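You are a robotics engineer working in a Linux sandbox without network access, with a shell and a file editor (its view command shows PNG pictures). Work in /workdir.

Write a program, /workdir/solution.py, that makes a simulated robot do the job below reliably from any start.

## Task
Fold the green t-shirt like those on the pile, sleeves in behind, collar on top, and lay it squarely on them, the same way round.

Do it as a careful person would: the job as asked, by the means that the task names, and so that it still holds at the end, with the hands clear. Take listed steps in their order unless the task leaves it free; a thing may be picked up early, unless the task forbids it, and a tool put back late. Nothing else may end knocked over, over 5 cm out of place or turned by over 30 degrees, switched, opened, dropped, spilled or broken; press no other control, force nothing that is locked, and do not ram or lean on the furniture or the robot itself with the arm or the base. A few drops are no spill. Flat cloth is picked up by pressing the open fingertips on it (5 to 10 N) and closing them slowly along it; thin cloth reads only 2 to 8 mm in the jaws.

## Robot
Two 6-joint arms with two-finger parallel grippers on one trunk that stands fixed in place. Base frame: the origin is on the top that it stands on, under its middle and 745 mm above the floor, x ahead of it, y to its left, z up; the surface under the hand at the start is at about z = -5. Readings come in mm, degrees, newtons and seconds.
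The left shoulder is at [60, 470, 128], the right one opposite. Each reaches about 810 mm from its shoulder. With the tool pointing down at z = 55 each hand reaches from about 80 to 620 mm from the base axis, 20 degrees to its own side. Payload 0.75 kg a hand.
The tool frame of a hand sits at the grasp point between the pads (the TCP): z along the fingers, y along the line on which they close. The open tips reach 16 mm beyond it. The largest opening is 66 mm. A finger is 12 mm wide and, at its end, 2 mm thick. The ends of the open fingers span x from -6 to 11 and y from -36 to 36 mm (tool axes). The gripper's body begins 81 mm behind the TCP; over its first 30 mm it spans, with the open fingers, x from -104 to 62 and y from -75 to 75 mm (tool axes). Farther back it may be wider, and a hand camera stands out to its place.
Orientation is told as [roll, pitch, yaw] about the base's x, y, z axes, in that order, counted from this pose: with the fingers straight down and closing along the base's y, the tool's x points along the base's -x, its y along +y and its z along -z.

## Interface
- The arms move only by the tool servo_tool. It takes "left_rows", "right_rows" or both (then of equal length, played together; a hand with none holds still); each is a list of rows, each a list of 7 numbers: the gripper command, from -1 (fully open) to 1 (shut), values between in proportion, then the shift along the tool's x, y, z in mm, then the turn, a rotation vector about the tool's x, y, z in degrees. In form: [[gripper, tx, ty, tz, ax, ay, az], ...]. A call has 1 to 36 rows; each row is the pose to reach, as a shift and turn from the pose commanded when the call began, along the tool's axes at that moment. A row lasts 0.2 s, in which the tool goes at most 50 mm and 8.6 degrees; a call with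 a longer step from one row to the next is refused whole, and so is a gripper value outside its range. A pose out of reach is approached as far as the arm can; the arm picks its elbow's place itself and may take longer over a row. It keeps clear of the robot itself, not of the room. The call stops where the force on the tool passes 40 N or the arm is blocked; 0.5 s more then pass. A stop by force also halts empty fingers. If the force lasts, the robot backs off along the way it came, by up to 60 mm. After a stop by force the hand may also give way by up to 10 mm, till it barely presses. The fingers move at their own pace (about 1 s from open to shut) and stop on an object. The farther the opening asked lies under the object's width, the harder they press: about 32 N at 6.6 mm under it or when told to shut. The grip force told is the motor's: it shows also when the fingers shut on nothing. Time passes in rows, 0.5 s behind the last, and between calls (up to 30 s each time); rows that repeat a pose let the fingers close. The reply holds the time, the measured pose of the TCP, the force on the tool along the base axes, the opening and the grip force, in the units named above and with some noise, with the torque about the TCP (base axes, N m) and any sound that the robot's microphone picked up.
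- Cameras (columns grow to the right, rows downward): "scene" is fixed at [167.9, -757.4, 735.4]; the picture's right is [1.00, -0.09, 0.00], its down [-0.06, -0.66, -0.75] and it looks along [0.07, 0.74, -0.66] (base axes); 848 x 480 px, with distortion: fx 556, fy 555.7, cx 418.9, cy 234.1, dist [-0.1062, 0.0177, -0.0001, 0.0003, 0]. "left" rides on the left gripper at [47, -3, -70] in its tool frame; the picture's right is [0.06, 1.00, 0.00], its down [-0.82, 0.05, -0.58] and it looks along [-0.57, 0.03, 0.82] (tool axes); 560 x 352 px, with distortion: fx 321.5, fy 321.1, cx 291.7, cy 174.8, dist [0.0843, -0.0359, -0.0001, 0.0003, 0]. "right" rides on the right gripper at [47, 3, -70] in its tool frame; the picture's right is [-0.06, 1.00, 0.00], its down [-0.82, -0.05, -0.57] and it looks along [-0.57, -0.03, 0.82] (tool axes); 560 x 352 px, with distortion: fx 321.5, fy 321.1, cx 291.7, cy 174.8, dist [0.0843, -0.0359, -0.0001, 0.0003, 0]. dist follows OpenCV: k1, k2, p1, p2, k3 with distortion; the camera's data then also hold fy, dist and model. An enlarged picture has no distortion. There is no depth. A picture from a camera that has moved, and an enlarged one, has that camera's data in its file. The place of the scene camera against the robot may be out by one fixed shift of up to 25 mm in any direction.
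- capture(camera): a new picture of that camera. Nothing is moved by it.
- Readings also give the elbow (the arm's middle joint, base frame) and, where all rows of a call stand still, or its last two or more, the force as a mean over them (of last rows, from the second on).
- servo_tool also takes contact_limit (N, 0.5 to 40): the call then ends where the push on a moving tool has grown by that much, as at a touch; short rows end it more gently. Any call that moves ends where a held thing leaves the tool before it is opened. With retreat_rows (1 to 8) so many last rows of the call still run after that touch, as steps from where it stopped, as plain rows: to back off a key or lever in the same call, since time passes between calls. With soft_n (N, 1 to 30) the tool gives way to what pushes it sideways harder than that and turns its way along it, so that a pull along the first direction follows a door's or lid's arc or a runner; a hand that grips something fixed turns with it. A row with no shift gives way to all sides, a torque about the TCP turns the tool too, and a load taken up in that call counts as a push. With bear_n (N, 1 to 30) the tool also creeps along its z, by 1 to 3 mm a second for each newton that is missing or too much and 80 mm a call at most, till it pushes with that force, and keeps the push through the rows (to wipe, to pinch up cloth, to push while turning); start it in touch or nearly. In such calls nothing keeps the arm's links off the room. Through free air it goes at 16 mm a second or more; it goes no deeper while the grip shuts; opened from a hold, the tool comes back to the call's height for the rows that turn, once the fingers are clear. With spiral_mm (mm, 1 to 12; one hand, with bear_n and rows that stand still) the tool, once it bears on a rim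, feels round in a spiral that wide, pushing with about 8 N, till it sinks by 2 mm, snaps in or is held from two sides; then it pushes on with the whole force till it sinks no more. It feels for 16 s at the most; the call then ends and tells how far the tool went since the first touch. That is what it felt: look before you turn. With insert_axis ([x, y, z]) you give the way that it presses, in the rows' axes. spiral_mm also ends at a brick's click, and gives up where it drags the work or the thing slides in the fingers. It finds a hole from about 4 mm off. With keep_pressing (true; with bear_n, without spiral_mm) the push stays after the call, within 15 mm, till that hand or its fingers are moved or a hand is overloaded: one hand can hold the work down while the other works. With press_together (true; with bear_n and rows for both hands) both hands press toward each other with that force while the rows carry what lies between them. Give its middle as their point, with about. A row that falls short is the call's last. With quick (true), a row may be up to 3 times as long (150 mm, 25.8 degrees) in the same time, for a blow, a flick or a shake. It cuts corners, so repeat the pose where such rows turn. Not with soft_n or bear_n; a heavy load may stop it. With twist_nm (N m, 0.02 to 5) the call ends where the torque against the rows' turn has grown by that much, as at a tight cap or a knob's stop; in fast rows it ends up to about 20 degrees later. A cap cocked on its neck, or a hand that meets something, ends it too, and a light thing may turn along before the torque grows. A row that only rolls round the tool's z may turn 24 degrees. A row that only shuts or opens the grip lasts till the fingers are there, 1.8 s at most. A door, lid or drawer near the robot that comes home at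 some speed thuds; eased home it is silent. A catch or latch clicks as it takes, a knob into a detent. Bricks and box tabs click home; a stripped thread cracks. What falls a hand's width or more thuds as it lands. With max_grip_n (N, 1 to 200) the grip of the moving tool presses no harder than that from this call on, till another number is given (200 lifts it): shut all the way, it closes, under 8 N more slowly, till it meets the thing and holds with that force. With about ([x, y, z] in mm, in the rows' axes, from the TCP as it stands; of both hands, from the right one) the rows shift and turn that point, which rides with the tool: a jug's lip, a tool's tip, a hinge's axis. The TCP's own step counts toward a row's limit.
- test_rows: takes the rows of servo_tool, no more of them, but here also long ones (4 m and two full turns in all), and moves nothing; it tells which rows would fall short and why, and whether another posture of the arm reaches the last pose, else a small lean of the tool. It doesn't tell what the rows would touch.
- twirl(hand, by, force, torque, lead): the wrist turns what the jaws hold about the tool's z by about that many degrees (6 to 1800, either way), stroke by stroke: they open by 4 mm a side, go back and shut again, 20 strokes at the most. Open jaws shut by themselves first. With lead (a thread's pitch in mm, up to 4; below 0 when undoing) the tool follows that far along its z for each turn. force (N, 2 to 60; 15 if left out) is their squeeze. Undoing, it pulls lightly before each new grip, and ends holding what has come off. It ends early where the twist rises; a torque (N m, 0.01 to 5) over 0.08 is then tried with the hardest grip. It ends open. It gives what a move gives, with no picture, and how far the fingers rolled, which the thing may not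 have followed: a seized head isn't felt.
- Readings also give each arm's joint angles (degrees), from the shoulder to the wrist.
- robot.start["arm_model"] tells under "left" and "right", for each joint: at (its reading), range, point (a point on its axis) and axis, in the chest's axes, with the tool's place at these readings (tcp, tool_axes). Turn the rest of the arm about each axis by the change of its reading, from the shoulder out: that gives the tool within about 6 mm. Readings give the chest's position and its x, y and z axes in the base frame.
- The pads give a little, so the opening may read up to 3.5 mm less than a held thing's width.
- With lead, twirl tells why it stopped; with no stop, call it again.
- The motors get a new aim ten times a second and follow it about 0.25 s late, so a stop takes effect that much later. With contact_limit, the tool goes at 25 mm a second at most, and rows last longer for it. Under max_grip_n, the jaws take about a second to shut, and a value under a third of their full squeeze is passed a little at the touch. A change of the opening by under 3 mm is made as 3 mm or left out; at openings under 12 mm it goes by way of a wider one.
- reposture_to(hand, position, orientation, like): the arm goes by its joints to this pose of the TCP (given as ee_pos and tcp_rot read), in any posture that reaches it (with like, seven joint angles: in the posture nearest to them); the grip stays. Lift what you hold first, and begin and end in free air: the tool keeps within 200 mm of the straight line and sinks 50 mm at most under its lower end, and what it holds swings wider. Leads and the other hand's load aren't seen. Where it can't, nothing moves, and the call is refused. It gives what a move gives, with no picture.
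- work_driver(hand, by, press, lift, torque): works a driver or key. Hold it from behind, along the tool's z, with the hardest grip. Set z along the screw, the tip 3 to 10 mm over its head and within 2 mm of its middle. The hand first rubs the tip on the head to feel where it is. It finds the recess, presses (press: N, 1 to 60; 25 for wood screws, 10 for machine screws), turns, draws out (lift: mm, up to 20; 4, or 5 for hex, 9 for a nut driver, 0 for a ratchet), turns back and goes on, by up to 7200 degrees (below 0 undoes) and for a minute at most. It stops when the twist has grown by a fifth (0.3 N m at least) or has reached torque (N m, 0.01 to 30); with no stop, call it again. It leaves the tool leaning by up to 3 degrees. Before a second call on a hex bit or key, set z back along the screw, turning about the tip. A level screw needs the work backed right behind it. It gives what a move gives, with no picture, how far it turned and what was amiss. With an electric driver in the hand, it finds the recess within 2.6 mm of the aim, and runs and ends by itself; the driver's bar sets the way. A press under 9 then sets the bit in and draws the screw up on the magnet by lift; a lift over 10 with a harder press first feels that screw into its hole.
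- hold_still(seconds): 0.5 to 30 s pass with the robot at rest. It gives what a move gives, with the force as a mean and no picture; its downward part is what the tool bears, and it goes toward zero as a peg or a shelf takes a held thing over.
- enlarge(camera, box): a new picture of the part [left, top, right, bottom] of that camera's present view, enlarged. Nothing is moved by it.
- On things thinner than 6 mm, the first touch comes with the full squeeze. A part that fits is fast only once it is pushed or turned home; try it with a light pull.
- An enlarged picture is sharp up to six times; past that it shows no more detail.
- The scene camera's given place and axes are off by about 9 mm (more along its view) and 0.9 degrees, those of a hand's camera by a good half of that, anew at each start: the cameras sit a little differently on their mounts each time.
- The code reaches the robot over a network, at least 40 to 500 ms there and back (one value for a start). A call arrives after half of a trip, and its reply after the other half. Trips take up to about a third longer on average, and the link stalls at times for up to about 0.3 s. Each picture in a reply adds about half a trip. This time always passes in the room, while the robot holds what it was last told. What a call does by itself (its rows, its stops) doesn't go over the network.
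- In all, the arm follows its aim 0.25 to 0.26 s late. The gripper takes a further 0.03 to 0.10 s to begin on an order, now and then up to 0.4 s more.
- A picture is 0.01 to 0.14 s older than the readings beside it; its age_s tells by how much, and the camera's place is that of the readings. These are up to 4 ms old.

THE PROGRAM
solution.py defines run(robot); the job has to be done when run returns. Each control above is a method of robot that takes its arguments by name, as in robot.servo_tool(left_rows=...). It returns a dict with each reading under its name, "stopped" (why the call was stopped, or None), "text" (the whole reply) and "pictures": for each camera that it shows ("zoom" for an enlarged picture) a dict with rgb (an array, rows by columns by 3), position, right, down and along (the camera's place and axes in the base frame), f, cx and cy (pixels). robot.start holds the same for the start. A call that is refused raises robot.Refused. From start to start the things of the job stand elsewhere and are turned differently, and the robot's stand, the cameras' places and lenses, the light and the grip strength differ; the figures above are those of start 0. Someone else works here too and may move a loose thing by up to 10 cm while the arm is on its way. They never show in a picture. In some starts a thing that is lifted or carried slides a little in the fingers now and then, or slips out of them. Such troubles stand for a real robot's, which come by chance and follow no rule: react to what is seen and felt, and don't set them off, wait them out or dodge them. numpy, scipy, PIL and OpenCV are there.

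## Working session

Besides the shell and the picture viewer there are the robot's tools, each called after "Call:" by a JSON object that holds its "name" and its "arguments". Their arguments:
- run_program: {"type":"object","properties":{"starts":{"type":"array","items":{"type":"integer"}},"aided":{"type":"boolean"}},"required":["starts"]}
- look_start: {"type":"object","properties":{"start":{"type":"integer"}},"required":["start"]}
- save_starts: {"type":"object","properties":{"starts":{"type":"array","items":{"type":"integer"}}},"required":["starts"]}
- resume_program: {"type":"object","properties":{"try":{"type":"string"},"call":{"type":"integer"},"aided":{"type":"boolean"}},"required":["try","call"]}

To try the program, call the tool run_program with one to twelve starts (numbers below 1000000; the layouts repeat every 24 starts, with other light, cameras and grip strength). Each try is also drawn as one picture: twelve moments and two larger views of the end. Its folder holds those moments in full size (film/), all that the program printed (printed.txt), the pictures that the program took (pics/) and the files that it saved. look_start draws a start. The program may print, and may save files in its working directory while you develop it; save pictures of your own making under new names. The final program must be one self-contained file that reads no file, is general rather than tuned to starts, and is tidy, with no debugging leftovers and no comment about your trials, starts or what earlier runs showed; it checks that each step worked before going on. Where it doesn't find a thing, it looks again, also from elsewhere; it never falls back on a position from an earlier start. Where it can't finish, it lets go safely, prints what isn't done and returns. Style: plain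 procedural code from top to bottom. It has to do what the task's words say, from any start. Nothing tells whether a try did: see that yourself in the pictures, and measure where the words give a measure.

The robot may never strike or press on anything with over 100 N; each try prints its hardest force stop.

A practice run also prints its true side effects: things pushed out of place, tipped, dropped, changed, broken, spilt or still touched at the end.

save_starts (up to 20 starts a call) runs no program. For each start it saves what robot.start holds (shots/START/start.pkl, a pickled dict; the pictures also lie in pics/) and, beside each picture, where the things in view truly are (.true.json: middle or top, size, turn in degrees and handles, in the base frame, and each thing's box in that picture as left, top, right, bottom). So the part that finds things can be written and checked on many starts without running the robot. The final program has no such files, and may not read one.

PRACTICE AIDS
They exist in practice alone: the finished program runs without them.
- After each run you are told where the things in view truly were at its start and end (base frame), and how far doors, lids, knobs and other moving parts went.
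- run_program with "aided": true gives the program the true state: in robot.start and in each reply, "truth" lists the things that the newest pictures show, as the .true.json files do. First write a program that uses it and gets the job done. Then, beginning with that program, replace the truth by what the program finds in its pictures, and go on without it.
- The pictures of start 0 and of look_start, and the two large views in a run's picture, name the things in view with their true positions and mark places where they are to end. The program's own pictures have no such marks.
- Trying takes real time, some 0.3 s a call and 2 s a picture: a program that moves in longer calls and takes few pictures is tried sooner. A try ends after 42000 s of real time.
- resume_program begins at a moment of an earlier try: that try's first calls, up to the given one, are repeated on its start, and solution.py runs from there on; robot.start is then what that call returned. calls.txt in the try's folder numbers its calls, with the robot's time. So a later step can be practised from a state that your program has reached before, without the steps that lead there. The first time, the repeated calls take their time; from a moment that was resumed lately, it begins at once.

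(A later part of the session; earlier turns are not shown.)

```bash
cd /workdir; cat src/f_carry.py
```

```text
# ---------------------------------------------------------------- pinching and carrying
# A pose is [x, y, height, line, lean x, lean y]: where the fingertips are over the table, the bearing of the
# line on which they close, and by how many degrees the fingers point away from straight down.

TIP = np.array([2.5, 0.0, 16.0])
UP = np.array([0, 0, 1.0, 0, 0, 0])
HOVER = 70.0
CARRY_TILT = 35.0
SCOOP = 34.0  # how far a finger slides to get under an edge
LEANS = np.array([(0, 0)] + [lean * heading(way) for lean in (10, 20, 30, 40, 55, 70, 85) for way in range(0, 360, 30)])
LEAN_CHANGE = np.polyval((0.01, 0.3, 0), norm(LEANS[:, None] - LEANS))  # what it costs to go from one to another


def posture(hand, pose):
    axes = rot_by(pose[..., :2:-1] * [1, -1, 0]) @ rot_z(pose[..., 3] - 90) @ DOWN
    return solve(hand, above(pose, pose[..., 2]) - axes @ TIP, axes)


def is_clear(hand, begin, end, steps):
    """Whether the hand gets from one pose to another without touching anything or flipping its wrist."""
    q = posture(hand, np.linspace(begin, end, steps + 1))
    return (clearance(hand, q) > 8).all(axis=0) & (np.abs(np.diff(q, axis=0)) < 60).all(axis=(0, -1))


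def behind_mast(hand, pose, q):
    return (np.abs(q[..., 0]) > 103) & (SIDE[hand] * pose[..., 1] < 0)


def give(hand, pose):
    """How far below the table the hand has to aim to press on it with a few newtons."""
    return 1.8 + norm(pose[:2] - SHOULDER[hand][:2]) / 165


def grasp_at(place, line, slack=15, opening=40, height=0, lean=(0, 0), choices=3):
    """A pinch along a line, give or take some degrees, with the fingers leaning across it as nearly as they can as asked."""
    return {"place": place, "line": line, "slack": slack, "opening": opening, "lean": np.array(lean), "choices": choices,
            "height": height + PILE_HEIGHT * over_pile(place), "tilts": (0,), "slide": 0, "least": 0.6}


def scoop_at(edge, inward, depth):
    """A pinch through all layers, so far in from an edge. The fingers tilt, and the lower one slides in under the cloth."""
    grasp = grasp_at(edge + depth * heading(inward), inward, opening=OPEN, choices=24)
    return dict(grasp, tilts=(42, 32), slide=depth + 10, least=7.1)


def parted(pose, grasp, opening, back=0):
    """The pose in which open fingers, if they are tilted, have their lower tip so far back from where they shut."""
    tilt = pose[4:] @ heading(grasp["line"])
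    ahead, rise = opening / 2 * heading(tilt) * bool(grasp["slide"])
    return pose + rise * UP + np.r_[(ahead - back) * heading(grasp["line"]), 0, 0, 0, 0]


def touch_down(pose, grasp):
    return parted(pose, grasp, grasp["opening"], grasp["slide"])


def pinch_poses(hand, grasp):
    """The best poses in which a hand can do a pinch, each after the degrees by which it is off what is asked."""
    if hand not in grasp:
        turn, lean, tilt, flip = np.array(list(itertools.product(
            range(-grasp["slack"], grasp["slack"] + 1, 15), range(-40, 41, 10), grasp["tilts"], (0, 180)))).T
        line = grasp["line"] + turn
        height = grasp["height"] + arm[hand]["touch"] + np.abs(lean) / 7 + tilt / 25
        poses = joined(grasp["place"], np.c_[height, line + flip], placed(np.c_[tilt, lean], 0, line))
        off = 1.3 * np.abs(turn) + norm(lean[:, None] * heading(line + 90) - grasp["lean"]) + np.abs(tilt - tilt[0])
        begins = np.array([touch_down(pose, grasp) for pose in poses])
        clear = is_clear(hand, poses - give(hand, poses[0]) * UP, begins, 1) & is_clear(hand, begins, begins + HOVER * UP, 1)
        grasp[hand] = sorted(zip(off[clear].round(), poses[clear]), key=lambda choice: choice[0])[:grasp["choices"]]
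    return grasp[hand]


def poses_along(hand, pose, stops):
    """Poses for stops, or None. The hand keeps its lean against the cloth as far as its reach allows.

    A stop is (x, y, height, turn since the pinch).
    """
    lean = seen_from(pose[4:], 0, pose[3]).clip((-CARRY_TILT, -90), (CARRY_TILT, 90))
    stops, leans = np.array(stops)[:, None], placed(LEANS + lean, 0, pose[3])
    goals = joined(stops + (0, 0, 0, pose[3]), placed(leans, 0, stops[..., 3]))
    q = posture(hand, goals)
    costs = np.where((clearance(hand, q) > 8) & ~behind_mast(hand, goals, q), norm(LEANS * [1, 1.5]), np.inf)
    for i in reversed(range(len(stops) - 1)) if np.isfinite(costs.min(axis=1)).all() else ():
        flips = np.abs(q[i, :, None, 3::2] - q[i + 1, :, 3::2]).max(axis=-1) > 190
        costs[i] += np.where(flips, np.inf, LEAN_CHANGE + costs[i + 1]).min(axis=1)
    poses, last = [pose], 0
    for choices, cost in zip(goals, costs + costs.min(axis=1).max()):
        batches = np.split(np.argsort(cost + LEAN_CHANGE[last])[:np.isfinite(cost).sum()], [4])
        last = next((i for batch in batches if len(batch) for i in batch[is_clear(hand, poses[-1], choices[batch], 6)]), None)
        if last is None:
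            return None
        poses.append(choices[last])
    return poses


def rows_through(poses, paces, calm=0):
    """Postures, one a row, that take the hands through their poses together, or None.

    The first legs, so many as are to be calm, are smoothed over one swing of hanging cloth, so that it ends at rest.
    """
    changes = np.diff(list(poses.values()), axis=1)
    counts = np.maximum(norm(changes[..., :3]) / paces, norm(changes[..., 3:]) / (0.2 * np.array(paces) + 2)).max(axis=0)
    rows = {}
    for hand, way in poses.items():
        legs = [np.linspace(a, b, int(count) + 2)[1:] for a, b, count in zip(way, way[1:], counts)]
        if calm:
            legs[:calm] = [ndimage.uniform_filter1d(np.vstack([way[0], *legs[:calm], way[calm], way[calm]]), 5, 0, mode="nearest")]
        rows[hand] = posture(hand, np.vstack(legs))
    return rows if np.isfinite(list(rows.values())).all() and arms_apart(rows) else None


def arms_apart(rows, margin=8):
    """Whether two arms keep clear of each other and of the cloth that is stretched between their hands."""
    if len(rows) == 1:
        return True
    left, right = (arm_balls(hand, rows[hand]) for hand in HANDS)
    cloth = np.linspace(left[:, -1], right[:, -1], 12, axis=1)
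    return gap(left, right).min() > margin and gap(cloth, np.hstack([left[:, 2:11], right[:, 2:11]])).min() > 0


def from_mast(first, second):
    """How far a straight edge of cloth between two points stays from the mast."""
    return gap(joined(np.linspace(first, second, 12, axis=-2)[..., :3], [0]), MAST_BALLS)


def passes_mast(stops, level=np.inf):
    """Whether the cloth between the hands, or what hangs from it down to some level, gets past the mast on their way."""
    ways = [np.minimum(np.linspace(way[:-1], way[1:], 8), (np.inf, np.inf, level, 0)) for way in stops.values()]
    return np.all(from_mast(ways[0], ways[-1]) > np.minimum(ways[0][..., 2] / 5, 25))


def twists_in(way):
    """By how much a hand's lean against the cloth has changed at each stop."""
    return [norm(pose[4:] - placed(way[1][4:], 0, pose[3] - way[1][3])) for pose in way[1:-1]]


def plan_carry(grasps, stops, paces, calm=0):
    """How the hands pinch and carry cloth through stops, at so many mm a row to each. None if they cannot."""
    if not passes_mast(stops):
        return None
    choices = []
    for hand, grasp in grasps.items():
        away = stops[hand][-1] + np.r_[-0.5 * grasp["slide"] * heading(grasp["line"] + stops[hand][-1][3]), HOVER - grasp["slide"] / 2, 0]
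        ways = [(off, poses_along(hand, pose, stops[hand] + [away])) for off, pose in pinch_poses(hand, grasp)]
        choices.append([(off + np.mean(twists_in(way)) + twists_in(way)[-1], off, way, posture(hand, np.array(way)))
                        for off, way in ways if way])
        if not choices[-1]:
            return None
    for choice in sorted(itertools.product(*choices), key=lambda choice: sum(option[0] for option in choice)):
        _, offs, poses, postures = (dict(zip(grasps, column)) for column in zip(*choice))
        legs = {"carry": ({hand: way[:-1] for hand, way in poses.items()}, paces, calm),
                "away": ({hand: way[-2:] for hand, way in poses.items()}, (45,)),
                "down": ({hand: [touch_down(way[0], grasps[hand]) + rise * UP for rise in (HOVER, HOVER, 9, -give(hand, way[0]))]
                          for hand, way in poses.items()}, (40, 31, 8))}
        plan = arms_apart(postures) and {name: rows_through(*leg) for name, leg in legs.items()}
        if plan and all(plan.values()):
            return dict(plan, grasps=grasps, poses=poses, off=sum(offs.values()),
                        twist=np.max([twists_in(way) for way in poses.values()]))
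    return None


def play(rows, opening):
    return drive({hand: [(q, opening) for q in way] for hand, way in rows.items()})


def let_go(hands):
    """Open the fingers where they are, rise and draw the arms in."""
    play({hand: [arm[hand]["q"]] for hand in hands}, OPEN)
    for hand in hands:
        tcp, axes = tool_pose(hand, arm[hand]["q"])
        q = solve(hand, tcp + [0, 0, 40] - 30 * axes[:, 2], axes)
        if np.isfinite(q[0]) and tcp[2] < world["table"] + 100:
            play({hand: joint_steps(arm[hand]["q"], q)}, OPEN)
        tuck(hand)


def tip_height(hand):
    tcp, axes = tool_pose(hand, true_joints(hand))
    return (tcp + axes @ TIP)[2] - world["table"]


def closing(hand, pose, grasp, press):
    """The rows in which fingers that have touched down slide in, if they are to, and shut."""
    width = reading(hand, "width").clip(0, OPEN)
    pose, depth = pose + UP * (tip_height(hand) - parted(pose, grasp, width)[2]), press * give(hand, pose)
    steps = [(width, 0, depth), (SHUT, 0, depth)]
    if grasp["slide"]:
        outside, under = (grasp["slide"] - np.array([0, SCOOP])) * (width > 50)
        steps = [*np.linspace((width, outside, -2.5), (width, under, -2.5), 5),
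                 *np.linspace((width, under, 0), (SHUT, 0, 0), 7), (SHUT, 0, 0)]
    rows = [(posture(hand, parted(pose, grasp, width, back) - depth * UP), width) for width, back, depth in steps]
    return [(arm[hand]["q"] if np.isnan(q[0]) else q, width) for q, width in rows]


def pinch(plan, opening):
    """Set the open fingertips down on the cloth, press with a few newtons and shut them. True if all hold cloth."""
    grasps, poses = plan["grasps"], {hand: way[0] for hand, way in plan["poses"].items()}
    play({hand: way[1:] for hand, way in plan["down"].items()}, opening)
    if any(tip_height(hand) > touch_down(pose, grasps[hand])[2] + 22 for hand, pose in poses.items()):
        return False
    for press in (1.0, -0.5):
        if drive({hand: closing(hand, pose, grasps[hand], press) for hand, pose in poses.items()}):
            for hand, pose in poses.items():
                arm[hand]["touch"] = np.clip(arm[hand]["touch"] + np.clip((tip_height(hand) - pose[2]) / 2, -3, 1.5), -4, 10)
            return all(reading(hand, "width") > grasp["least"] for hand, grasp in grasps.items())
    return False


def come_over(plan, opening):
    """Bring the hands over their pinches, in whichever order they get past each other."""
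    for order in (list(plan["down"]), list(plan["down"])[::-1]):
        tuck(OTHER[order[0]])
        if all(go_to(hand, plan["down"][hand][0], opening, make_room=False) for hand in order):
            return True
    return False


def carry_out(plan):
    """Pinch, carry and let go. True if the cloth stayed in the fingers all the way."""
    hands = list(plan["grasps"])
    opening = max(grasp["opening"] for grasp in plan["grasps"].values())
    log("PLAN", *[f"{h[0]} {w[0]} -> {w[-2]}" for h, w in plan["poses"].items()])  #DBG
    done = (come_over(plan, opening) and pinch(plan, opening) and play(plan["carry"], SHUT)
            and all(reading(hand, "width") > 0.3 for hand in hands))
    if done and play({hand: [arm[hand]["q"], *way] for hand, way in plan["away"].items()}, 26):
        for hand in hands:
            tuck(hand)
    else:
        let_go(hands)
    log("RESULT", done)  #DBG
    return done
```

```bash
cd /workdir; cat src/h_spread.py
```

```text
# ---------------------------------------------------------------- spreading the shirt out

ROOMY = np.array([300.0, 0.0])  # where both hands move most freely


def ease_map(hand, height, line):
    """A coarse map of a hand's ease. It may lean across the line of a pinch, or any way if there is no line."""
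    leans = LEANS[::2] if line is None else np.outer((0, 20, -20, 30, -30, 40, -40), heading(line + 90))
    poses = joined(GRID[::10, ::10], [height + 10])
    where = free_top() if line is not None else distance_to(world["top"]) < 40 + 10 * height
    todo = where[::10, ::10] & (norm(poses - SHOULDER[hand]) < 850)
    need = np.full(todo.shape, 100.0)
    for lean, turn in itertools.product(leans, range(0, 360, 90) if line is None else (line, line + 180)):
        q = posture(hand, joined(poses[todo], [turn], lean))
        clear = (clearance(hand, q) > 8) & ~behind_mast(hand, poses[todo], q)
        need[todo] = np.where(clear, norm(lean) * (0.4 if line is None else 1.1), 100)
        todo &= need == 100
    return ndimage.gaussian_filter(-need ** 2 / 100, 0.7)


def ease(hand, points, height=0, line=None):
    """Zero where a hand gets with its fingers upright, and down to -100 the more it has to lean to get there."""
    key = hand, 140 * round(height / 140), None if line is None else round(line / 15) % 12 * 15
    if key not in world:
        world[key] = ease_map(*key)
    return ndimage.map_coordinates(world[key], (points.T + EXTENT) / (10 * CELL), order=1, cval=-100)


def ease_for_both(first, second, turns=(0, 45, 90, 135)):
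    """The ease of two pinches, whichever hand does which. They may be turned so far against the line between them."""
    def best(hand, points):
        return np.max([ease(hand, points, 0, bearing(first[0] - second[0]) + turn) for turn in turns], axis=0)

    return np.max([best("left", left) + best("right", right) - 0.2 * np.maximum(0, 40 + right[:, 1] - left[:, 1])
                   for left, right in ((first, second), (second, first))], axis=0)


def sites(shape, reach, angles=range(0, 360, 10)):
    """Scores, places and angles at which a shape fits on the table and is in reach, the best first."""
    footprint = np.vstack([rim_of(shape, 60), rim_of((shape + shape.mean(axis=0)) / 2, 90)])
    room = np.minimum(depth_in(world["top"]), 3 * depth_in(~pile_cells(8))).clip(None, 50)
    lattice = GRID[::10, ::10][world["top"][::10, ::10]]
    found = []
    for angle in angles:
        fit = at(room, lattice[:, None] + placed(footprint, 0, angle))
        fit = fit.mean(axis=1) + np.interp(fit.min(axis=1), (-300, -50, 50), (-90, -30, 30))
        fit -= np.maximum(inside(shape.astype(np.float32), seen_from(0, lattice, angle)) + 65, 0) ** 2 / 130
        stays_up = at(world["top"], lattice[:, None] + placed(footprint, 0, angle)).mean(axis=1) > 0.72
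        fits = stays_up & (fit >= min(-90, fit.max()))
        score = fit[fits] + reach(lambda point: placed(point, lattice[fits], angle))
        found.append(joined(score[:, None], lattice[fits], [angle]))
    found = np.vstack(found)
    found = found[found[:, 0] > -150]
    while len(found):
        score, *origin, angle = found[found[:, 0].argmax()]
        yield score, np.array(origin), angle
        found = found[(norm(found[:, 1:3] - origin) > 35) | (np.abs(wrap(found[:, 3] - angle)) > 15)]


def edge_grasp(shirt, point, inset=16, line=None):
    """A pinch just inside a point of the shirt's outline, along a line or else inward."""
    cloth = GRID[shirt["mask"]]
    inward = unit(cloth[norm(cloth - point) < 45].mean(axis=0) - point)
    return grasp_at(point + inset * inward, bearing(inward) if line is None else line, 90, choices=4)


def corner_near(shirt, place, outward, within=45):
    """The point of the outline, near a place, that reaches farthest in a direction."""
    outline = shirt["outline"]
    distances = norm(outline - place)
    return outline[np.argmax(outline @ unit(outward) - 0.3 * distances - 5 * np.maximum(distances - within, 0))]


def hang_by_one(grasp):
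    """A plan to lift the shirt by one place till it hangs free, and to trail it out on the table."""
    length = 500
    shape = np.array([(0, 20), (-420, 105), (-length, 90), (-length, -90), (-420, -105), (0, -20)])
    for hand in sorted(HANDS, key=lambda hand: norm(grasp["place"] - SHOULDER[hand][:2])):
        if not pinch_poses(hand, grasp):
            continue
        found = sites(shape, lambda put: ease(hand, put((0, 0))) + ease(hand, put((-length, 0)), length)
                      + 2 * ease_for_both(put((0, 0)), put((30 - length, 0))))
        for _, end, angle in itertools.islice(found, 100):
            begin = placed((-length - 10, 0), end, angle)
            turn = wrap(angle - grasp["line"] + 180)
            stops = [(*grasp["place"], grasp["height"] + 60, 0), (*(0.6 * grasp["place"] + 0.4 * begin), 330, 0.4 * turn),
                     (*begin, length + 30, turn), (*(begin + end) / 2, length / 2 + 20, turn), (*end, 12, turn)]
            plan = plan_carry({hand: grasp}, {hand: stops}, (35, 80, 80, 50, 50), 3)
            if plan:
                return dict(plan, trail=angle, middle=(begin + end) / 2)
    return None


def trailing(depth, short=0):
    """The ways (ahead, height) of two hands that lay out hanging cloth of some depth, or short of its lowest part."""
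    run = depth + 30 - short
    return np.array([[(-run, depth + 25), (-run, run + 10) if short else (-run / 2, run / 2), (0, 12)]] * 2)


def stops_on(way, end, angle, turn=0):
    return [(*(end + ahead * heading(angle)), height, turn) for ahead, height in way]


def lay_at(grasps, ends, turn, angle, ways, pace):
    """A plan for the hands to lift cloth, turn it and follow their ways, which lead along a bearing to their ends."""
    places = np.array([grasp["place"] for grasp in grasps.values()])
    begins, top, middle = ends + ways[:, 0, :1] * heading(angle), ways[0, 0, 1] + 7, places.mean(axis=0)
    shares, options = np.array([[0.2], [0.6]]), []
    straight = middle + shares * (begins.mean(axis=0) - middle)
    for detour in (0, 0.3, 0.6, 1):
        swung = placed((places - middle)[:, None], straight + detour * (ROOMY - straight), shares[:, 0] * turn)
        stops = {hand: [(*places[i], 60, 0), (*swung[i, 0], 0.8 * top, 0.2 * turn), (*swung[i, 1], top + 10, 0.6 * turn),
                        (*begins[i], top, turn)] + stops_on(ways[i], ends[i], angle, turn) for i, hand in enumerate(grasps)}
        reach = sum(ease(hand, points, top).sum() for hand, points in zip(grasps, swung))
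        options.append((reach - 11 * detour + 30 * passes_mast(stops, 100) + 300 * passes_mast(stops), stops))
    stops = max(options, key=lambda option: option[0])[1]
    return plan_carry(grasps, stops, [35, 1.5 * pace, 1.5 * pace, 1.2 * pace, 8] + [pace] * (len(ways[0]) - 1), 4)


def hang_by_two(grasps, width, shape, ways, later, sides=(1, -1), pace=50, flaw=lambda plan: max(plan["twist"] - 55, 0)):
    """A plan to lift the shirt by two places, stretch it between them and lay it out on the table along two ways.

    The shape that it takes lies behind the grasps (x below zero), which end at y = +-width / 2; a side of -1 mirrors it.
    Later tells the ease of the next pinch, given a function that puts points of the shape where they come to lie.
    A plan's flaw is taken off its score.
    """
    options, ends = [], np.array([(0, width / 2), (0, -width / 2)])
    for hands, side in itertools.product((HANDS, HANDS[::-1]), sides):
        def reach(put):
            backs = [put(side * end + (way[:, 0].min(), 0)) for end, way in zip(ends, ways)]
            now = sum(ease(hand, put(side * end)) + ease(hand, back, ways[0, 0, 1]) for hand, end, back in zip(hands, ends, backs))
            low, high = (from_mast(*(above(back, height) for back in backs)) for height in (100, ways[0, 0, 1]))
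            return 3 * now + np.minimum(low - 60, 0) / 3 - 200 * (high < 25) + 2 * later(lambda point: put(np.multiply(point, (1, side))))

        if all(pinch_poses(hand, grasp) for hand, grasp in zip(hands, grasps)):
            across = bearing(grasps[0]["place"] - grasps[1]["place"]) - 90 * side
            found = itertools.islice(sites(shape * [1, side], reach, across + np.arange(-160, 161, 10)), 100)
            options += [(score + DICE.uniform(0, 4), origin, angle, angle - across, hands, side) for score, origin, angle in found]
    best, bar = None, -150
    for score, origin, angle, turn, hands, side in sorted(options, reverse=True):
        plan = score > bar and lay_at(dict(zip(hands, grasps)), placed(side * ends, origin, angle), turn, angle, ways, pace)
        if plan:
            plan.update(middle=origin + shape[:, 0].mean() * heading(angle), score=score - flaw(plan))
            if plan["score"] > (best["score"] if best else -150):
                best = plan
            bar = max(bar, plan["score"]) + 6
    return best


def best_of(plans):
    return max(filter(None, plans), key=lambda plan: plan["score"], default=None)


def ways_to_stretch(shirt, trail, least):
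    """Named plans for a shirt that has been trailed out along a bearing: take it by both ends, or else by the far one."""
    outline = shirt["outline"]
    held = outline[np.argmax(outline @ heading(trail))]
    far = outline[np.argmax(norm(outline - held))]
    log("LENGTH", norm(far - held))  #DBG
    grasps = [edge_grasp(shirt, end) for end in (held, far)]
    width = norm(grasps[0]["place"] - grasps[1]["place"])
    shape = np.array([(0, 0.52), (-150, 0.42), (-290, 0.22), (-290, -0.22), (-150, -0.42), (0, -0.52)]) * (1, width)

    def shoulders(put):
        return sum(ease_for_both(put((-150, 190 * side)), put((-270, 30 * side))) for side in (1, -1)) / 3

    yield "stretch", width > least and hang_by_two(grasps, width, shape, trailing(280), shoulders)
    yield "trail", hang_by_one(edge_grasp(shirt, far))


def lay_flat(grasps, pair, side, spare):
    """A plan to lay the shirt flat by grasps at two points of its pattern, named clockwise. Side -1 turns it over."""
    def local(points):
        return seen_from(points, pair.mean(axis=0), bearing(pair[0] - pair[1]) - 90)

    def later(put):
        return np.max([ease_for_both(*map(put, local(SIDE_FOLD * (1, side))), [90]) for side in (1, -1)], axis=0)

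    width, depth, sideways = norm(pair[0] - pair[1]) - spare, -local(PATTERN)[:, 0].min() - 15, pair[0, 0] != pair[1, 0]
    plans = [hang_by_two(grasps, width, local(PATTERN if sideways else BODY), trailing(depth), later, [side])]
    if sideways and not (plans[0] and plans[0]["score"] > -40):
        plans.append(hang_by_two(grasps, width, local(BODY), trailing(depth, 140), later, [side]))
    return best_of(plans)


def lay_by(shirt, places, pair, side):
    """A plan to lay the shirt flat by two places on its outline, which are two given points of its pattern."""
    line, inset = bearing(places[0] - places[1]), 12 if pair[0, 0] > SEAM[0] else 16
    spare = 10 if pair[0, 0] > SEAM[0] else max(norm(pair[0] - pair[1]) - norm(places[0] - places[1]), 28)
    return lay_flat([edge_grasp(shirt, place, inset, line) for place in places], pair, side, spare)


def open_places(shirt, lie, pair):
    """Where two points of the pattern are on the shirt's outline, if both lie open there."""
    layers, places = layers_of(lie), on_table(pair, lie)
    for point, place in zip(pair, places):
        if sum(inside(layer, place)[0] > -12 for layer in layers) > 1 and abs(point @ heading(lie[3]) - lie[4]) > 50:
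            return None
    if pair[0, 0] > SEAM[0]:
        found = np.array([corner_near(shirt, place, np.zeros(2)) for place in places])
        neck_shows = at(shirt["outside"], on_table(np.array([NECK, NECK * MIRROR]), lie)).max() < 14
        return found if neck_shows and norm(found - places).max() < 22 else None
    found = np.array([corner_near(shirt, place, place - shirt["middle"]) for place in places])
    return found if norm(found - places).max() < 65 and abs(norm(found[0] - found[1]) - norm(places[0] - places[1])) < 75 else None


def lays_from(shirt, lie, side):
    """Plans to lay a shirt whose lie is known flat, the best first. Side -1 turns it over.

    Cloth that is turned over in the fingers leaves a flap beyond them, so pinches that are not turned count for more.
    """
    pairs = {"shoulders": (SHOULDERS, 80, 25), "hem": ((HEM * MIRROR, HEM), 65, 50),
             "left side": ((HEM, SLEEVE_TIP), 35, 0), "right side": ((SLEEVE_TIP * MIRROR, HEM * MIRROR), 35, 0)}
    plans = []
    for name, (pair, *merits) in pairs.items():
        places = open_places(shirt, lie, np.array(pair))
        plan = places is not None and lay_by(shirt, places, np.array(pair), side)
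        if plan:
            turned = np.mean([(len(lie) > 3 and point @ heading(lie[3]) > lie[4]) != (side < 0) for point in pair])
            merit = np.interp(turned, (0, 1), merits) - norm(places - on_table(np.array(pair), lie)).mean() / 2
            plans.append((DICE.uniform(0, 10) + merit + plan["score"], name, plan))
        if places is not None: log("OPTION", name, side, plan and np.array([turned, merit, plan["score"], plan["twist"]]))  #DBG
    return [item[1:] for item in sorted(plans, reverse=True)]


def lay_again(shirt, lie, side):
    """A plan to take a shirt with one fold by that fold's ends and lay it with its shoulders in reach. Side -1 turns it over."""
    x, y = seen_from(shirt["outline"], 0, lie[2] + lie[3]).T
    grasps = [edge_grasp(shirt, shirt["outline"][np.argmax(end * y + 1.5 * x)]) for end in (1, -1)]
    first, second = (grasp["place"] for grasp in grasps)
    shape, shoulders = (seen_from(points, (first + second) / 2, bearing(first - second) - 90)
                        for points in (corners_of(shirt), on_table(SHOULDERS, lie)))
    return norm(first - second) > 350 and hang_by_two(grasps, norm(first - second), shape, trailing(-shape[:, 0].min()),
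                                                      lambda put: ease_for_both(*map(put, shoulders)), [side])


def ways_to_flatten(shirt):
    """Named plans to lay the shirt flat, face up if that can be done, by places that its print, outline or hem tell."""
    lie, hem = recognise(shirt), find_hem(shirt)
    if lie is not None:
        side = 1 if lies_face_up(shirt, lie) else -1
        lays = lays_from(shirt, lie, side)
        if len(lie) > 3 and open_places(shirt, lie, SHOULDERS) is not None:
            upward = side * np.sign(lie[4] - SHOULDERS.mean(axis=0) @ heading(lie[3]))
            if upward < 0 or "shoulders" not in dict(lays):
                yield "again", lay_again(shirt, lie, upward)
        yield from lays
    if shirt["eggs"]:
        yield from lays_from(shirt, np.r_[placed(-EGGS, *shirt["eggs"]), shirt["eggs"][1]], 1)
    if hem is not None:
        wide, printed = shirt["area"] > 90000, len(shirt["print"]) > 60
        for way in (1, -1) if not wide else (1,) if printed else (-1, 1):
            yield "edge", lay_by(shirt, hem[::-1], np.array([HEM * MIRROR, HEM]), way)
        if wide:
            yield from lays_from(shirt, np.r_[hem.mean(axis=0), bearing(hem[1] - hem[0]) + 90], 1 if printed else -1)
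    if lie is not None and not (side > 0 and shirt["area"] > 95000):
        yield from lays_from(shirt, lie, -side)


def ways_to_shake_out(shirt, last):
    """Plans to hang the shirt from a place that sticks out, away from where two hands held it last."""
    held = [way[-1][:2] for way in last["poses"].values()] if len(last.get("poses", ())) == 2 else []

    def merit(corner):
        return DICE.uniform(0, 15) + norm(corner - shirt["middle"]) + min([200] + [norm(corner - end) for end in held])

    for corner in sorted(corners_of(shirt), key=merit, reverse=True):
        yield hang_by_one(edge_grasp(shirt, corner))
    for place in DICE.choice(GRID[shirt["mask"]], 20):
        yield hang_by_one(grasp_at(place, 0, 90, height=10))
```

```bash
cd /workdir; cat src/g_shirt.py
```

```text
# ---------------------------------------------------------------- seeing the shirt

BULK = 1.5e6  # the shirt's area times its thickness, however it is folded


def look_at(place, shift=(0, 0), height=500):
    """A list with a picture from over a place, by whichever hand gets there."""
    for hand in sorted(HANDS, key=lambda hand: norm(place - SHOULDER[hand][:2])):
        tuck(OTHER[hand])
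        pictures = look_from(hand, above(place + shift, height), above(place), np.copysign(150, arm[hand]["q"][5]))
        if pictures:
            return pictures
    return []


def outline_of(mask):
    contours = cv2.findContours(mask.astype(np.uint8), cv2.RETR_EXTERNAL, cv2.CHAIN_APPROX_NONE)[0]
    return max(contours, key=len)[:, 0, ::-1] * CELL - EXTENT


def cloth_pixels(picture):
    """One where a picture shows green cloth or its print, zero elsewhere, and a half where it is too dark to tell."""
    green = ndimage.binary_fill_holes(greenness(picture["rgb"]) > 0.15)
    light = cv2.GaussianBlur(picture["rgb"][..., 0], (0, 0), 0.8)
    return np.maximum(green, 0.49 * (light < 0.25 * np.percentile(light, 90))).astype(np.float32)


def from_above(pictures, height):
    """Cloth and colours on a level, each cell as it shows from most nearly overhead, and how often it shows."""
    total, weights, count = 0, 1e-12, 0
    for picture in pictures:
        if height not in picture:
            layers, shown = on_map(picture, np.dstack([np.uint8(255 * cloth_pixels(picture)), picture["rgb"]]), above(GRID, height))
            eye = camera_pose(picture)[0]
            picture[height] = layers, (shown / (1 + (norm(GRID - eye[:2]) / (0.2 * eye[2])) ** 2) ** 4).astype(np.float32)
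        layers, weight = picture[height]
        total, weights, count = total + layers * weight[..., None], weights + weight, count + (weight > 0)
    layers = total / weights[..., None]
    return layers[..., 0] > 127, layers[..., 1:], count


def print_pose(printed, colours):
    """The middle of the three eggs on the shirt and the way to its collar, or None if they do not all show."""
    depth, eggs = cv2.GaussianBlur(distance_to(~printed), (0, 0), 2), []
    for _ in range(3):
        if depth.max() < 6:
            return None
        distance = norm(GRID - GRID.reshape(-1, 2)[depth.argmax()])
        egg = printed & (distance < 20)
        red, _, blue = colours[egg].mean(axis=0)
        eggs.append((blue / red, *GRID[egg].mean(axis=0)))
        depth[distance < 28] = 0
    orange, white, blue = np.array(sorted(eggs))[:, 1:]
    if 60 < norm(blue - orange) < 100 and norm(orange + blue - 2 * white) < 22:
        return white, bearing(blue - orange) + 90
    return None


def shirt_in(pictures, where, height=4):
    """The shirt as some pictures show it in a part of the map, or None, and how many of them show each cell."""
    cloth, colours, count = from_above(pictures, height)
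    cloth = without_specks(cloth & where, 3)
    main, rest = largest_part(cloth), without_specks(cloth & largest_part(distance_to(cloth) < 22), 20)
    parted_by_print = (rest & ~main).any()
    mask = ndimage.binary_fill_holes(largest_part(~without_specks(~(main | rest), 36 if parted_by_print else 5)))
    if mask.sum() * CELL ** 2 < 12000:
        return None, count
    inner = distance_to(~mask) > 6
    printed = inner & (colours[..., 0] > 1.45 * np.median(colours[inner, 0]))
    return {"mask": mask, "outline": outline_of(mask), "middle": GRID[mask].mean(axis=0), "outside": distance_to(mask),
            "area": mask.sum() * CELL ** 2, "print": GRID[printed], "eggs": print_pose(printed, colours), "light": colours[..., 1],
            "room": distance_to(~where)}, count


def see_shirt(near):
    """Look at the shirt from several places, till all of its outline has shown twice. None if it is not on the table."""
    pictures, target, shirt, first = [], near, None, DICE.uniform(0, 360)
    for k in range(9):
        pictures += look_at(target, 70 * heading(first + 137 * k), 520 - 40 * (k % 3))
        if not pictures:
            continue
        shirt, count = shirt_in(pictures, free_top())
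        missing = world["top"] & ((shirt["outside"] < 12) & (count < 2) if shirt else (norm(GRID) < 650) & (count == 0))
        if shirt and k >= 2 and missing.sum() * CELL ** 2 < 300 * (k - 1):
            break
        target = GRID[largest_part(missing)].mean(axis=0) if missing.any() else shirt["middle"] if shirt else near
    if shirt and shirt["area"] < 80000:
        shirt = shirt_in(pictures, free_top(), round(BULK / shirt["area"] / 2))[0]
    if shirt: save_state("shirt", shirt=dict(shirt, pictures=pictures, outside=None, light=None, room=None))  #DBG
    return shirt


def see_pile(corners):
    """Pictures from over some corners of the pile."""
    return [picture for corner in corners
            for picture in look_at(placed(0.2 * PILE_SIZE * corner, *world["pile"]), placed(0.22 * PILE_SIZE * corner, 0, world["pile"][1]), 420)]


def relief(pictures, points):
    """How high the cloth lies over a grid of points, or zero: the level at which its grain matches best between pictures."""
    def soft(image, radius):
        return cv2.GaussianBlur(image, (0, 0), radius)

    images = []
    for picture in pictures:
        light = np.log(picture["rgb"].sum(axis=2, dtype=np.float32) + 20)
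        bare = without_specks((cloth_pixels(picture) < 0.5) & (in_view(picture) > 0), 24)
        images.append(np.dstack([soft(light, 1) - soft(light, 3), ~ndimage.binary_fill_holes(~bare)]))
    levels, matches = np.arange(0, 130, 3), [np.full(points.shape[:2], -2.0)]
    for level in levels[1:]:
        views, shown = map(np.array, zip(*[on_map(*view, above(points, level)) for view in zip(pictures, images)]))
        grain = shown * np.array([view / np.sqrt(soft(view ** 2, 2) + 1e-6) for view in views[..., 0]])
        count = shown.sum(axis=0)
        match = soft((grain.sum(axis=0) ** 2 - (grain ** 2).sum(axis=0)) / np.maximum(count ** 2 - count, 6), 2)
        matches.append(np.where((shown * views[..., 1] < 0.5).all(axis=0) & (count > 2), match, -3))
    return ndimage.median_filter(levels[np.argmax(matches, axis=0)], 5)


def pile_is_bare():
    """Whether the pile's own print shows. If it does, note where the pile lies now."""
    views = []
    for corners in ([(1, 1), (-1, -1)], [(-1, 1), (0, 0), (1, -1)]):
        views += prints_near(see_pile(corners), placed((-EGGS_BELOW_MIDDLE, 0), *world["pile"]), 135)
        if len(views) > 1:
            places = np.array([[back_project(picture, eggs, height) for picture, eggs in views] for height in range(130)])
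            eggs = places[places.std(axis=1).sum(axis=(1, 2)).argmin()].mean(axis=0)
            log("PILE", eggs[:, 2].mean() - world["table"], eggs[:, :2].mean(axis=0) - placed((-EGGS_BELOW_MIDDLE, 0), *world["pile"]))  #DBG
            if abs(eggs[0, 2] - world["table"] - EGG_HEIGHT) < 7:
                set_pile(eggs)
                return True
    return False


# ---------------------------------------------------------------- the shirt's pattern
# In the pattern x runs from the hem to the collar. A fold is (bearing, distance): what lies beyond that line is
# turned over. A lie is [x, y, angle] of the pattern on the table, followed by its folds.

HEM, ARMPIT, CUFF, SLEEVE_TIP, SEAM, NECK, COLLAR = HALF_PATTERN = np.array(
    [[0, 158], [243, 158], [234, 197], [315, 237], [378, 147], [411, 67], [426, 52]], float)
MIRROR = np.array([1, -1])
PATTERN = np.vstack([HALF_PATTERN, [417, 0], HALF_PATTERN[::-1] * MIRROR])
BODY = PATTERN[np.abs(PATTERN[:, 1]) <= HEM[1]]
SHOULDERS = (NECK + SEAM) / 2 * np.array([(1, 1), MIRROR])
EGGS = np.array([263.0, 0.0])
PRINT = EGGS + ([[x, y] for x in (-15, 0, 15) for y in (-41, 0, 41)] + [[50, y] for y in (-55, -20, 20, 55)])
BEND = 14.0  # the length of cloth that a fold takes up
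SIDE_FOLD = np.array([(16, 85), (386, 85)], float)  # the pinches for a side's fold
TOP_LENGTH = 228.0  # from the points of the collar to the last fold


def turned_over(points, fold):
    out = heading(fold[0])
    beyond = np.maximum(points @ out - fold[1], 0)[..., None]
    return points - (2 * beyond - np.minimum(beyond, BEND)) * out


def on_table(points, lie):
    """Where points of the pattern have got to."""
    for fold in lie[3:].reshape(-1, 2):
        points = turned_over(points, fold)
    return placed(points, lie[:2], lie[2])


def cut(polygon, beyond):
    """The part of a polygon in which a linear measure, given at its corners, is above zero."""
    corners = []
    for i in range(len(polygon)):
        if (beyond[i - 1] > 0) != (beyond[i] > 0):
            corners.append(polygon[i] + (polygon[i - 1] - polygon[i]) * beyond[i] / (beyond[i] - beyond[i - 1]))
        if beyond[i] > 0:
            corners.append(polygon[i])
    return np.reshape(corners, (-1, 2))


def layers_of(lie, pattern=PATTERN):
    """The flat pieces between the folds, as polygons on the table."""
    layers = [pattern]
    for fold in lie[3:].reshape(-1, 2):
        pieces = [cut(layer, side * (layer @ heading(fold[0]) - fold[1] - bend))
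                  for side, bend in ((-1, 0), (1, BEND)) for layer in layers]
        layers = [turned_over(piece, fold) for piece in pieces if len(piece)]
    return [placed(layer, lie[:2], lie[2]).astype(np.float32) for layer in layers]


def inside(polygon, points):
    return np.array([cv2.pointPolygonTest(polygon, point, True) for point in np.reshape(points, (-1, 2)).tolist()])


def rim_of(polygon, step):
    return np.vstack([np.linspace(a, b, int(norm(b - a) / step) + 1, endpoint=False)
                      for a, b in zip(polygon, np.roll(polygon, -1, axis=0))])


def refined(shirt, lie, sleeves=1.0):
    """The lie near a given one that fits the shirt's outline best, and by how much it misses on average.

    Cloth that is missing from the sleeves counts with the weight given, and cloth beyond the bare table very little.
    """
    outline, rim = shirt["outline"][::len(shirt["outline"]) // 90], rim_of(PATTERN, 35)
    outline, outside = outline[at(shirt["room"], outline) > 6], np.minimum(shirt["outside"], shirt["room"] + shirt["outside"] / 8)
    weights = np.where(np.abs(rim[:, 1]) > HEM[1], sleeves, 1.0)

    def misfit(x):
        whole, body = (np.max([inside(layer, outline) for layer in layers_of(x, part)], axis=0) for part in (PATTERN, BODY))
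        beyond = ndimage.map_coordinates(outside, (on_table(rim, x).T + EXTENT) / CELL, float, order=1)
        return np.r_[sleeves * whole + (1 - sleeves) * np.clip(0, body, whole), weights * beyond, 0.01 * (x - lie)]

    fit = least_squares(lambda x: misfit(lie + x - 1000), np.full(len(lie), 1000.0), diff_step=2e-4, loss="soft_l1",
                        f_scale=4, max_nfev=25, ftol=1e-3)
    return lie + fit.x - 1000, np.abs(fit.fun[:-len(lie)]).sum() / len(outline)


def profile(points, middle):
    """How far points reach from a middle in 72 directions."""
    return ((points - middle) @ np.array([heading(angle) for angle in range(0, 360, 5)]).T).max(axis=0)


def fit_one_fold(shirt):
    """The lie with one fold that explains the shirt's outline best, and by how much it misses."""
    def middle(points):
        moments = cv2.moments(cv2.convexHull(points.astype(np.float32)))
        return np.array([moments["m10"], moments["m01"]]) / moments["m00"]

    seen, guesses = profile(shirt["outline"], middle(shirt["outline"])), []
    for angle, depth in itertools.product(range(0, 360, 10), range(0, 260, 25)):
        fold = [angle, (PATTERN @ heading(angle)).max() - depth]
        corners = np.vstack(layers_of(np.r_[0, 0, 0, fold]))
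        own = profile(corners, middle(corners))
        errors = [norm(np.roll(own, k) - seen) for k in range(72)]
        turn = 5 * np.argmin(errors)
        guesses.append((min(errors), np.r_[placed(-middle(corners), middle(shirt["outline"]), turn), turn, fold]))
    tried = []
    for _, lie in sorted(guesses, key=lambda guess: guess[0]):
        if len(tried) < 14 and all(np.abs(wrap(lie[2:4] - other[2:4])).max() > 22 for other in tried):
            tried.append(lie)
    return min((refined(shirt, lie) for lie in tried), key=lambda fit: fit[1])


def flatness(shirt):
    """The share of the body round the print that the cloth fills, in all or near the hem, as far as it is over the bare table."""
    if not shirt["eggs"]:
        return 0
    body = np.mgrid[0:SEAM[0]:5, -HEM[1]:HEM[1]:5].T.reshape(-1, 2)
    places = placed(body - EGGS, *shirt["eggs"])
    filled, shown = at(shirt["mask"], places), at(shirt["room"], places) > 4
    near_hem = shown & (np.abs(body[:, 0] - 40) < 16)
    return min(filled[shown].mean(), filled[near_hem].sum() / max(near_hem.sum(), 1) + 0.02)


def recognise(shirt):
    """The lie, flat or with one fold, that explains the outline. None if there is none, or if the print tells it."""
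    if shirt["area"] > 113000:
        if shirt["eggs"]:
            return None
        lie, miss = min((refined(shirt, np.r_[placed((-215, 0), shirt["middle"], turn), turn], 0.1)
                         for turn in range(0, 360, 45)), key=lambda fit: fit[1])
        log("FIT flat", lie, miss)  #DBG
        if miss < 14:
            return lie
    if shirt["area"] > 78000:
        lie, miss = fit_one_fold(shirt)
        log("FIT", lie, miss)  #DBG
        if miss < 11:
            return lie
    return None


def corners_of(shirt):
    return cv2.approxPolyDP(cv2.convexHull(shirt["outline"].astype(np.float32)), 6, True)[:, 0].astype(float)


def find_hem(shirt):
    """The ends of the straight edge that looks most like the hem, or None."""
    found = []
    for ends in map(np.array, itertools.permutations(corners_of(shirt), 2)):
        length, edge = norm(ends[1] - ends[0]), np.linspace(*ends, 15)
        x, y = seen_from(shirt["outline"], edge[7], bearing(ends[1] - ends[0])).T
        bend = max(-y.min(), at(shirt["outside"], edge).max())
        if 235 < length < 335 and bend < 24:
            blunt = max(np.abs(x[y < 70]).max() - length / 2 - 10, 0)
            near_print = max(190 - np.median(norm(shirt["print"] - edge[7])), 0) if len(shirt["print"]) > 60 else 0
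            found.append((abs(length - 305) / 2 + bend + blunt + near_print, ends))
    doubt, ends = min(found, key=lambda item: item[0], default=(np.inf, None))
    DBG["doubt"] = doubt  #DBG
    return ends if doubt < 50 else None


def lies_face_up(shirt, lie):
    """Whether the front is uppermost in the part of the shirt that is not turned over."""
    spots = on_table(PRINT, lie)
    shows = np.array([(norm(shirt["print"] - spot) < 20).sum() > 12 for spot in spots])
    layers = layers_of(lie)
    if len(layers) == 1:
        return shows.mean() > 0.3
    light = np.log(shirt["light"] + 5).astype(np.float32)
    creases = cv2.dilate(cv2.morphologyEx(light, cv2.MORPH_BLACKHAT, np.ones((7, 7))), np.ones((11, 11)))
    turned = PRINT @ heading(lie[3]) > lie[4]
    scores = {}
    for top in (0, 1):
        rim = rim_of(layers[top], 8)
        rim = rim[inside(layers[1 - top], rim) > 20]
        open_to_view = (turned == top) | (inside(layers[top], spots) < 0)
        for up in (False, True):
            expected = open_to_view & (turned != up)
            scores[up, top] = (10 * np.median(at(creases, rim)) if len(rim) else 0) - (expected != shows).sum()
    log("face", scores)  #DBG
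    return max(scores, key=scores.get)[0]
```

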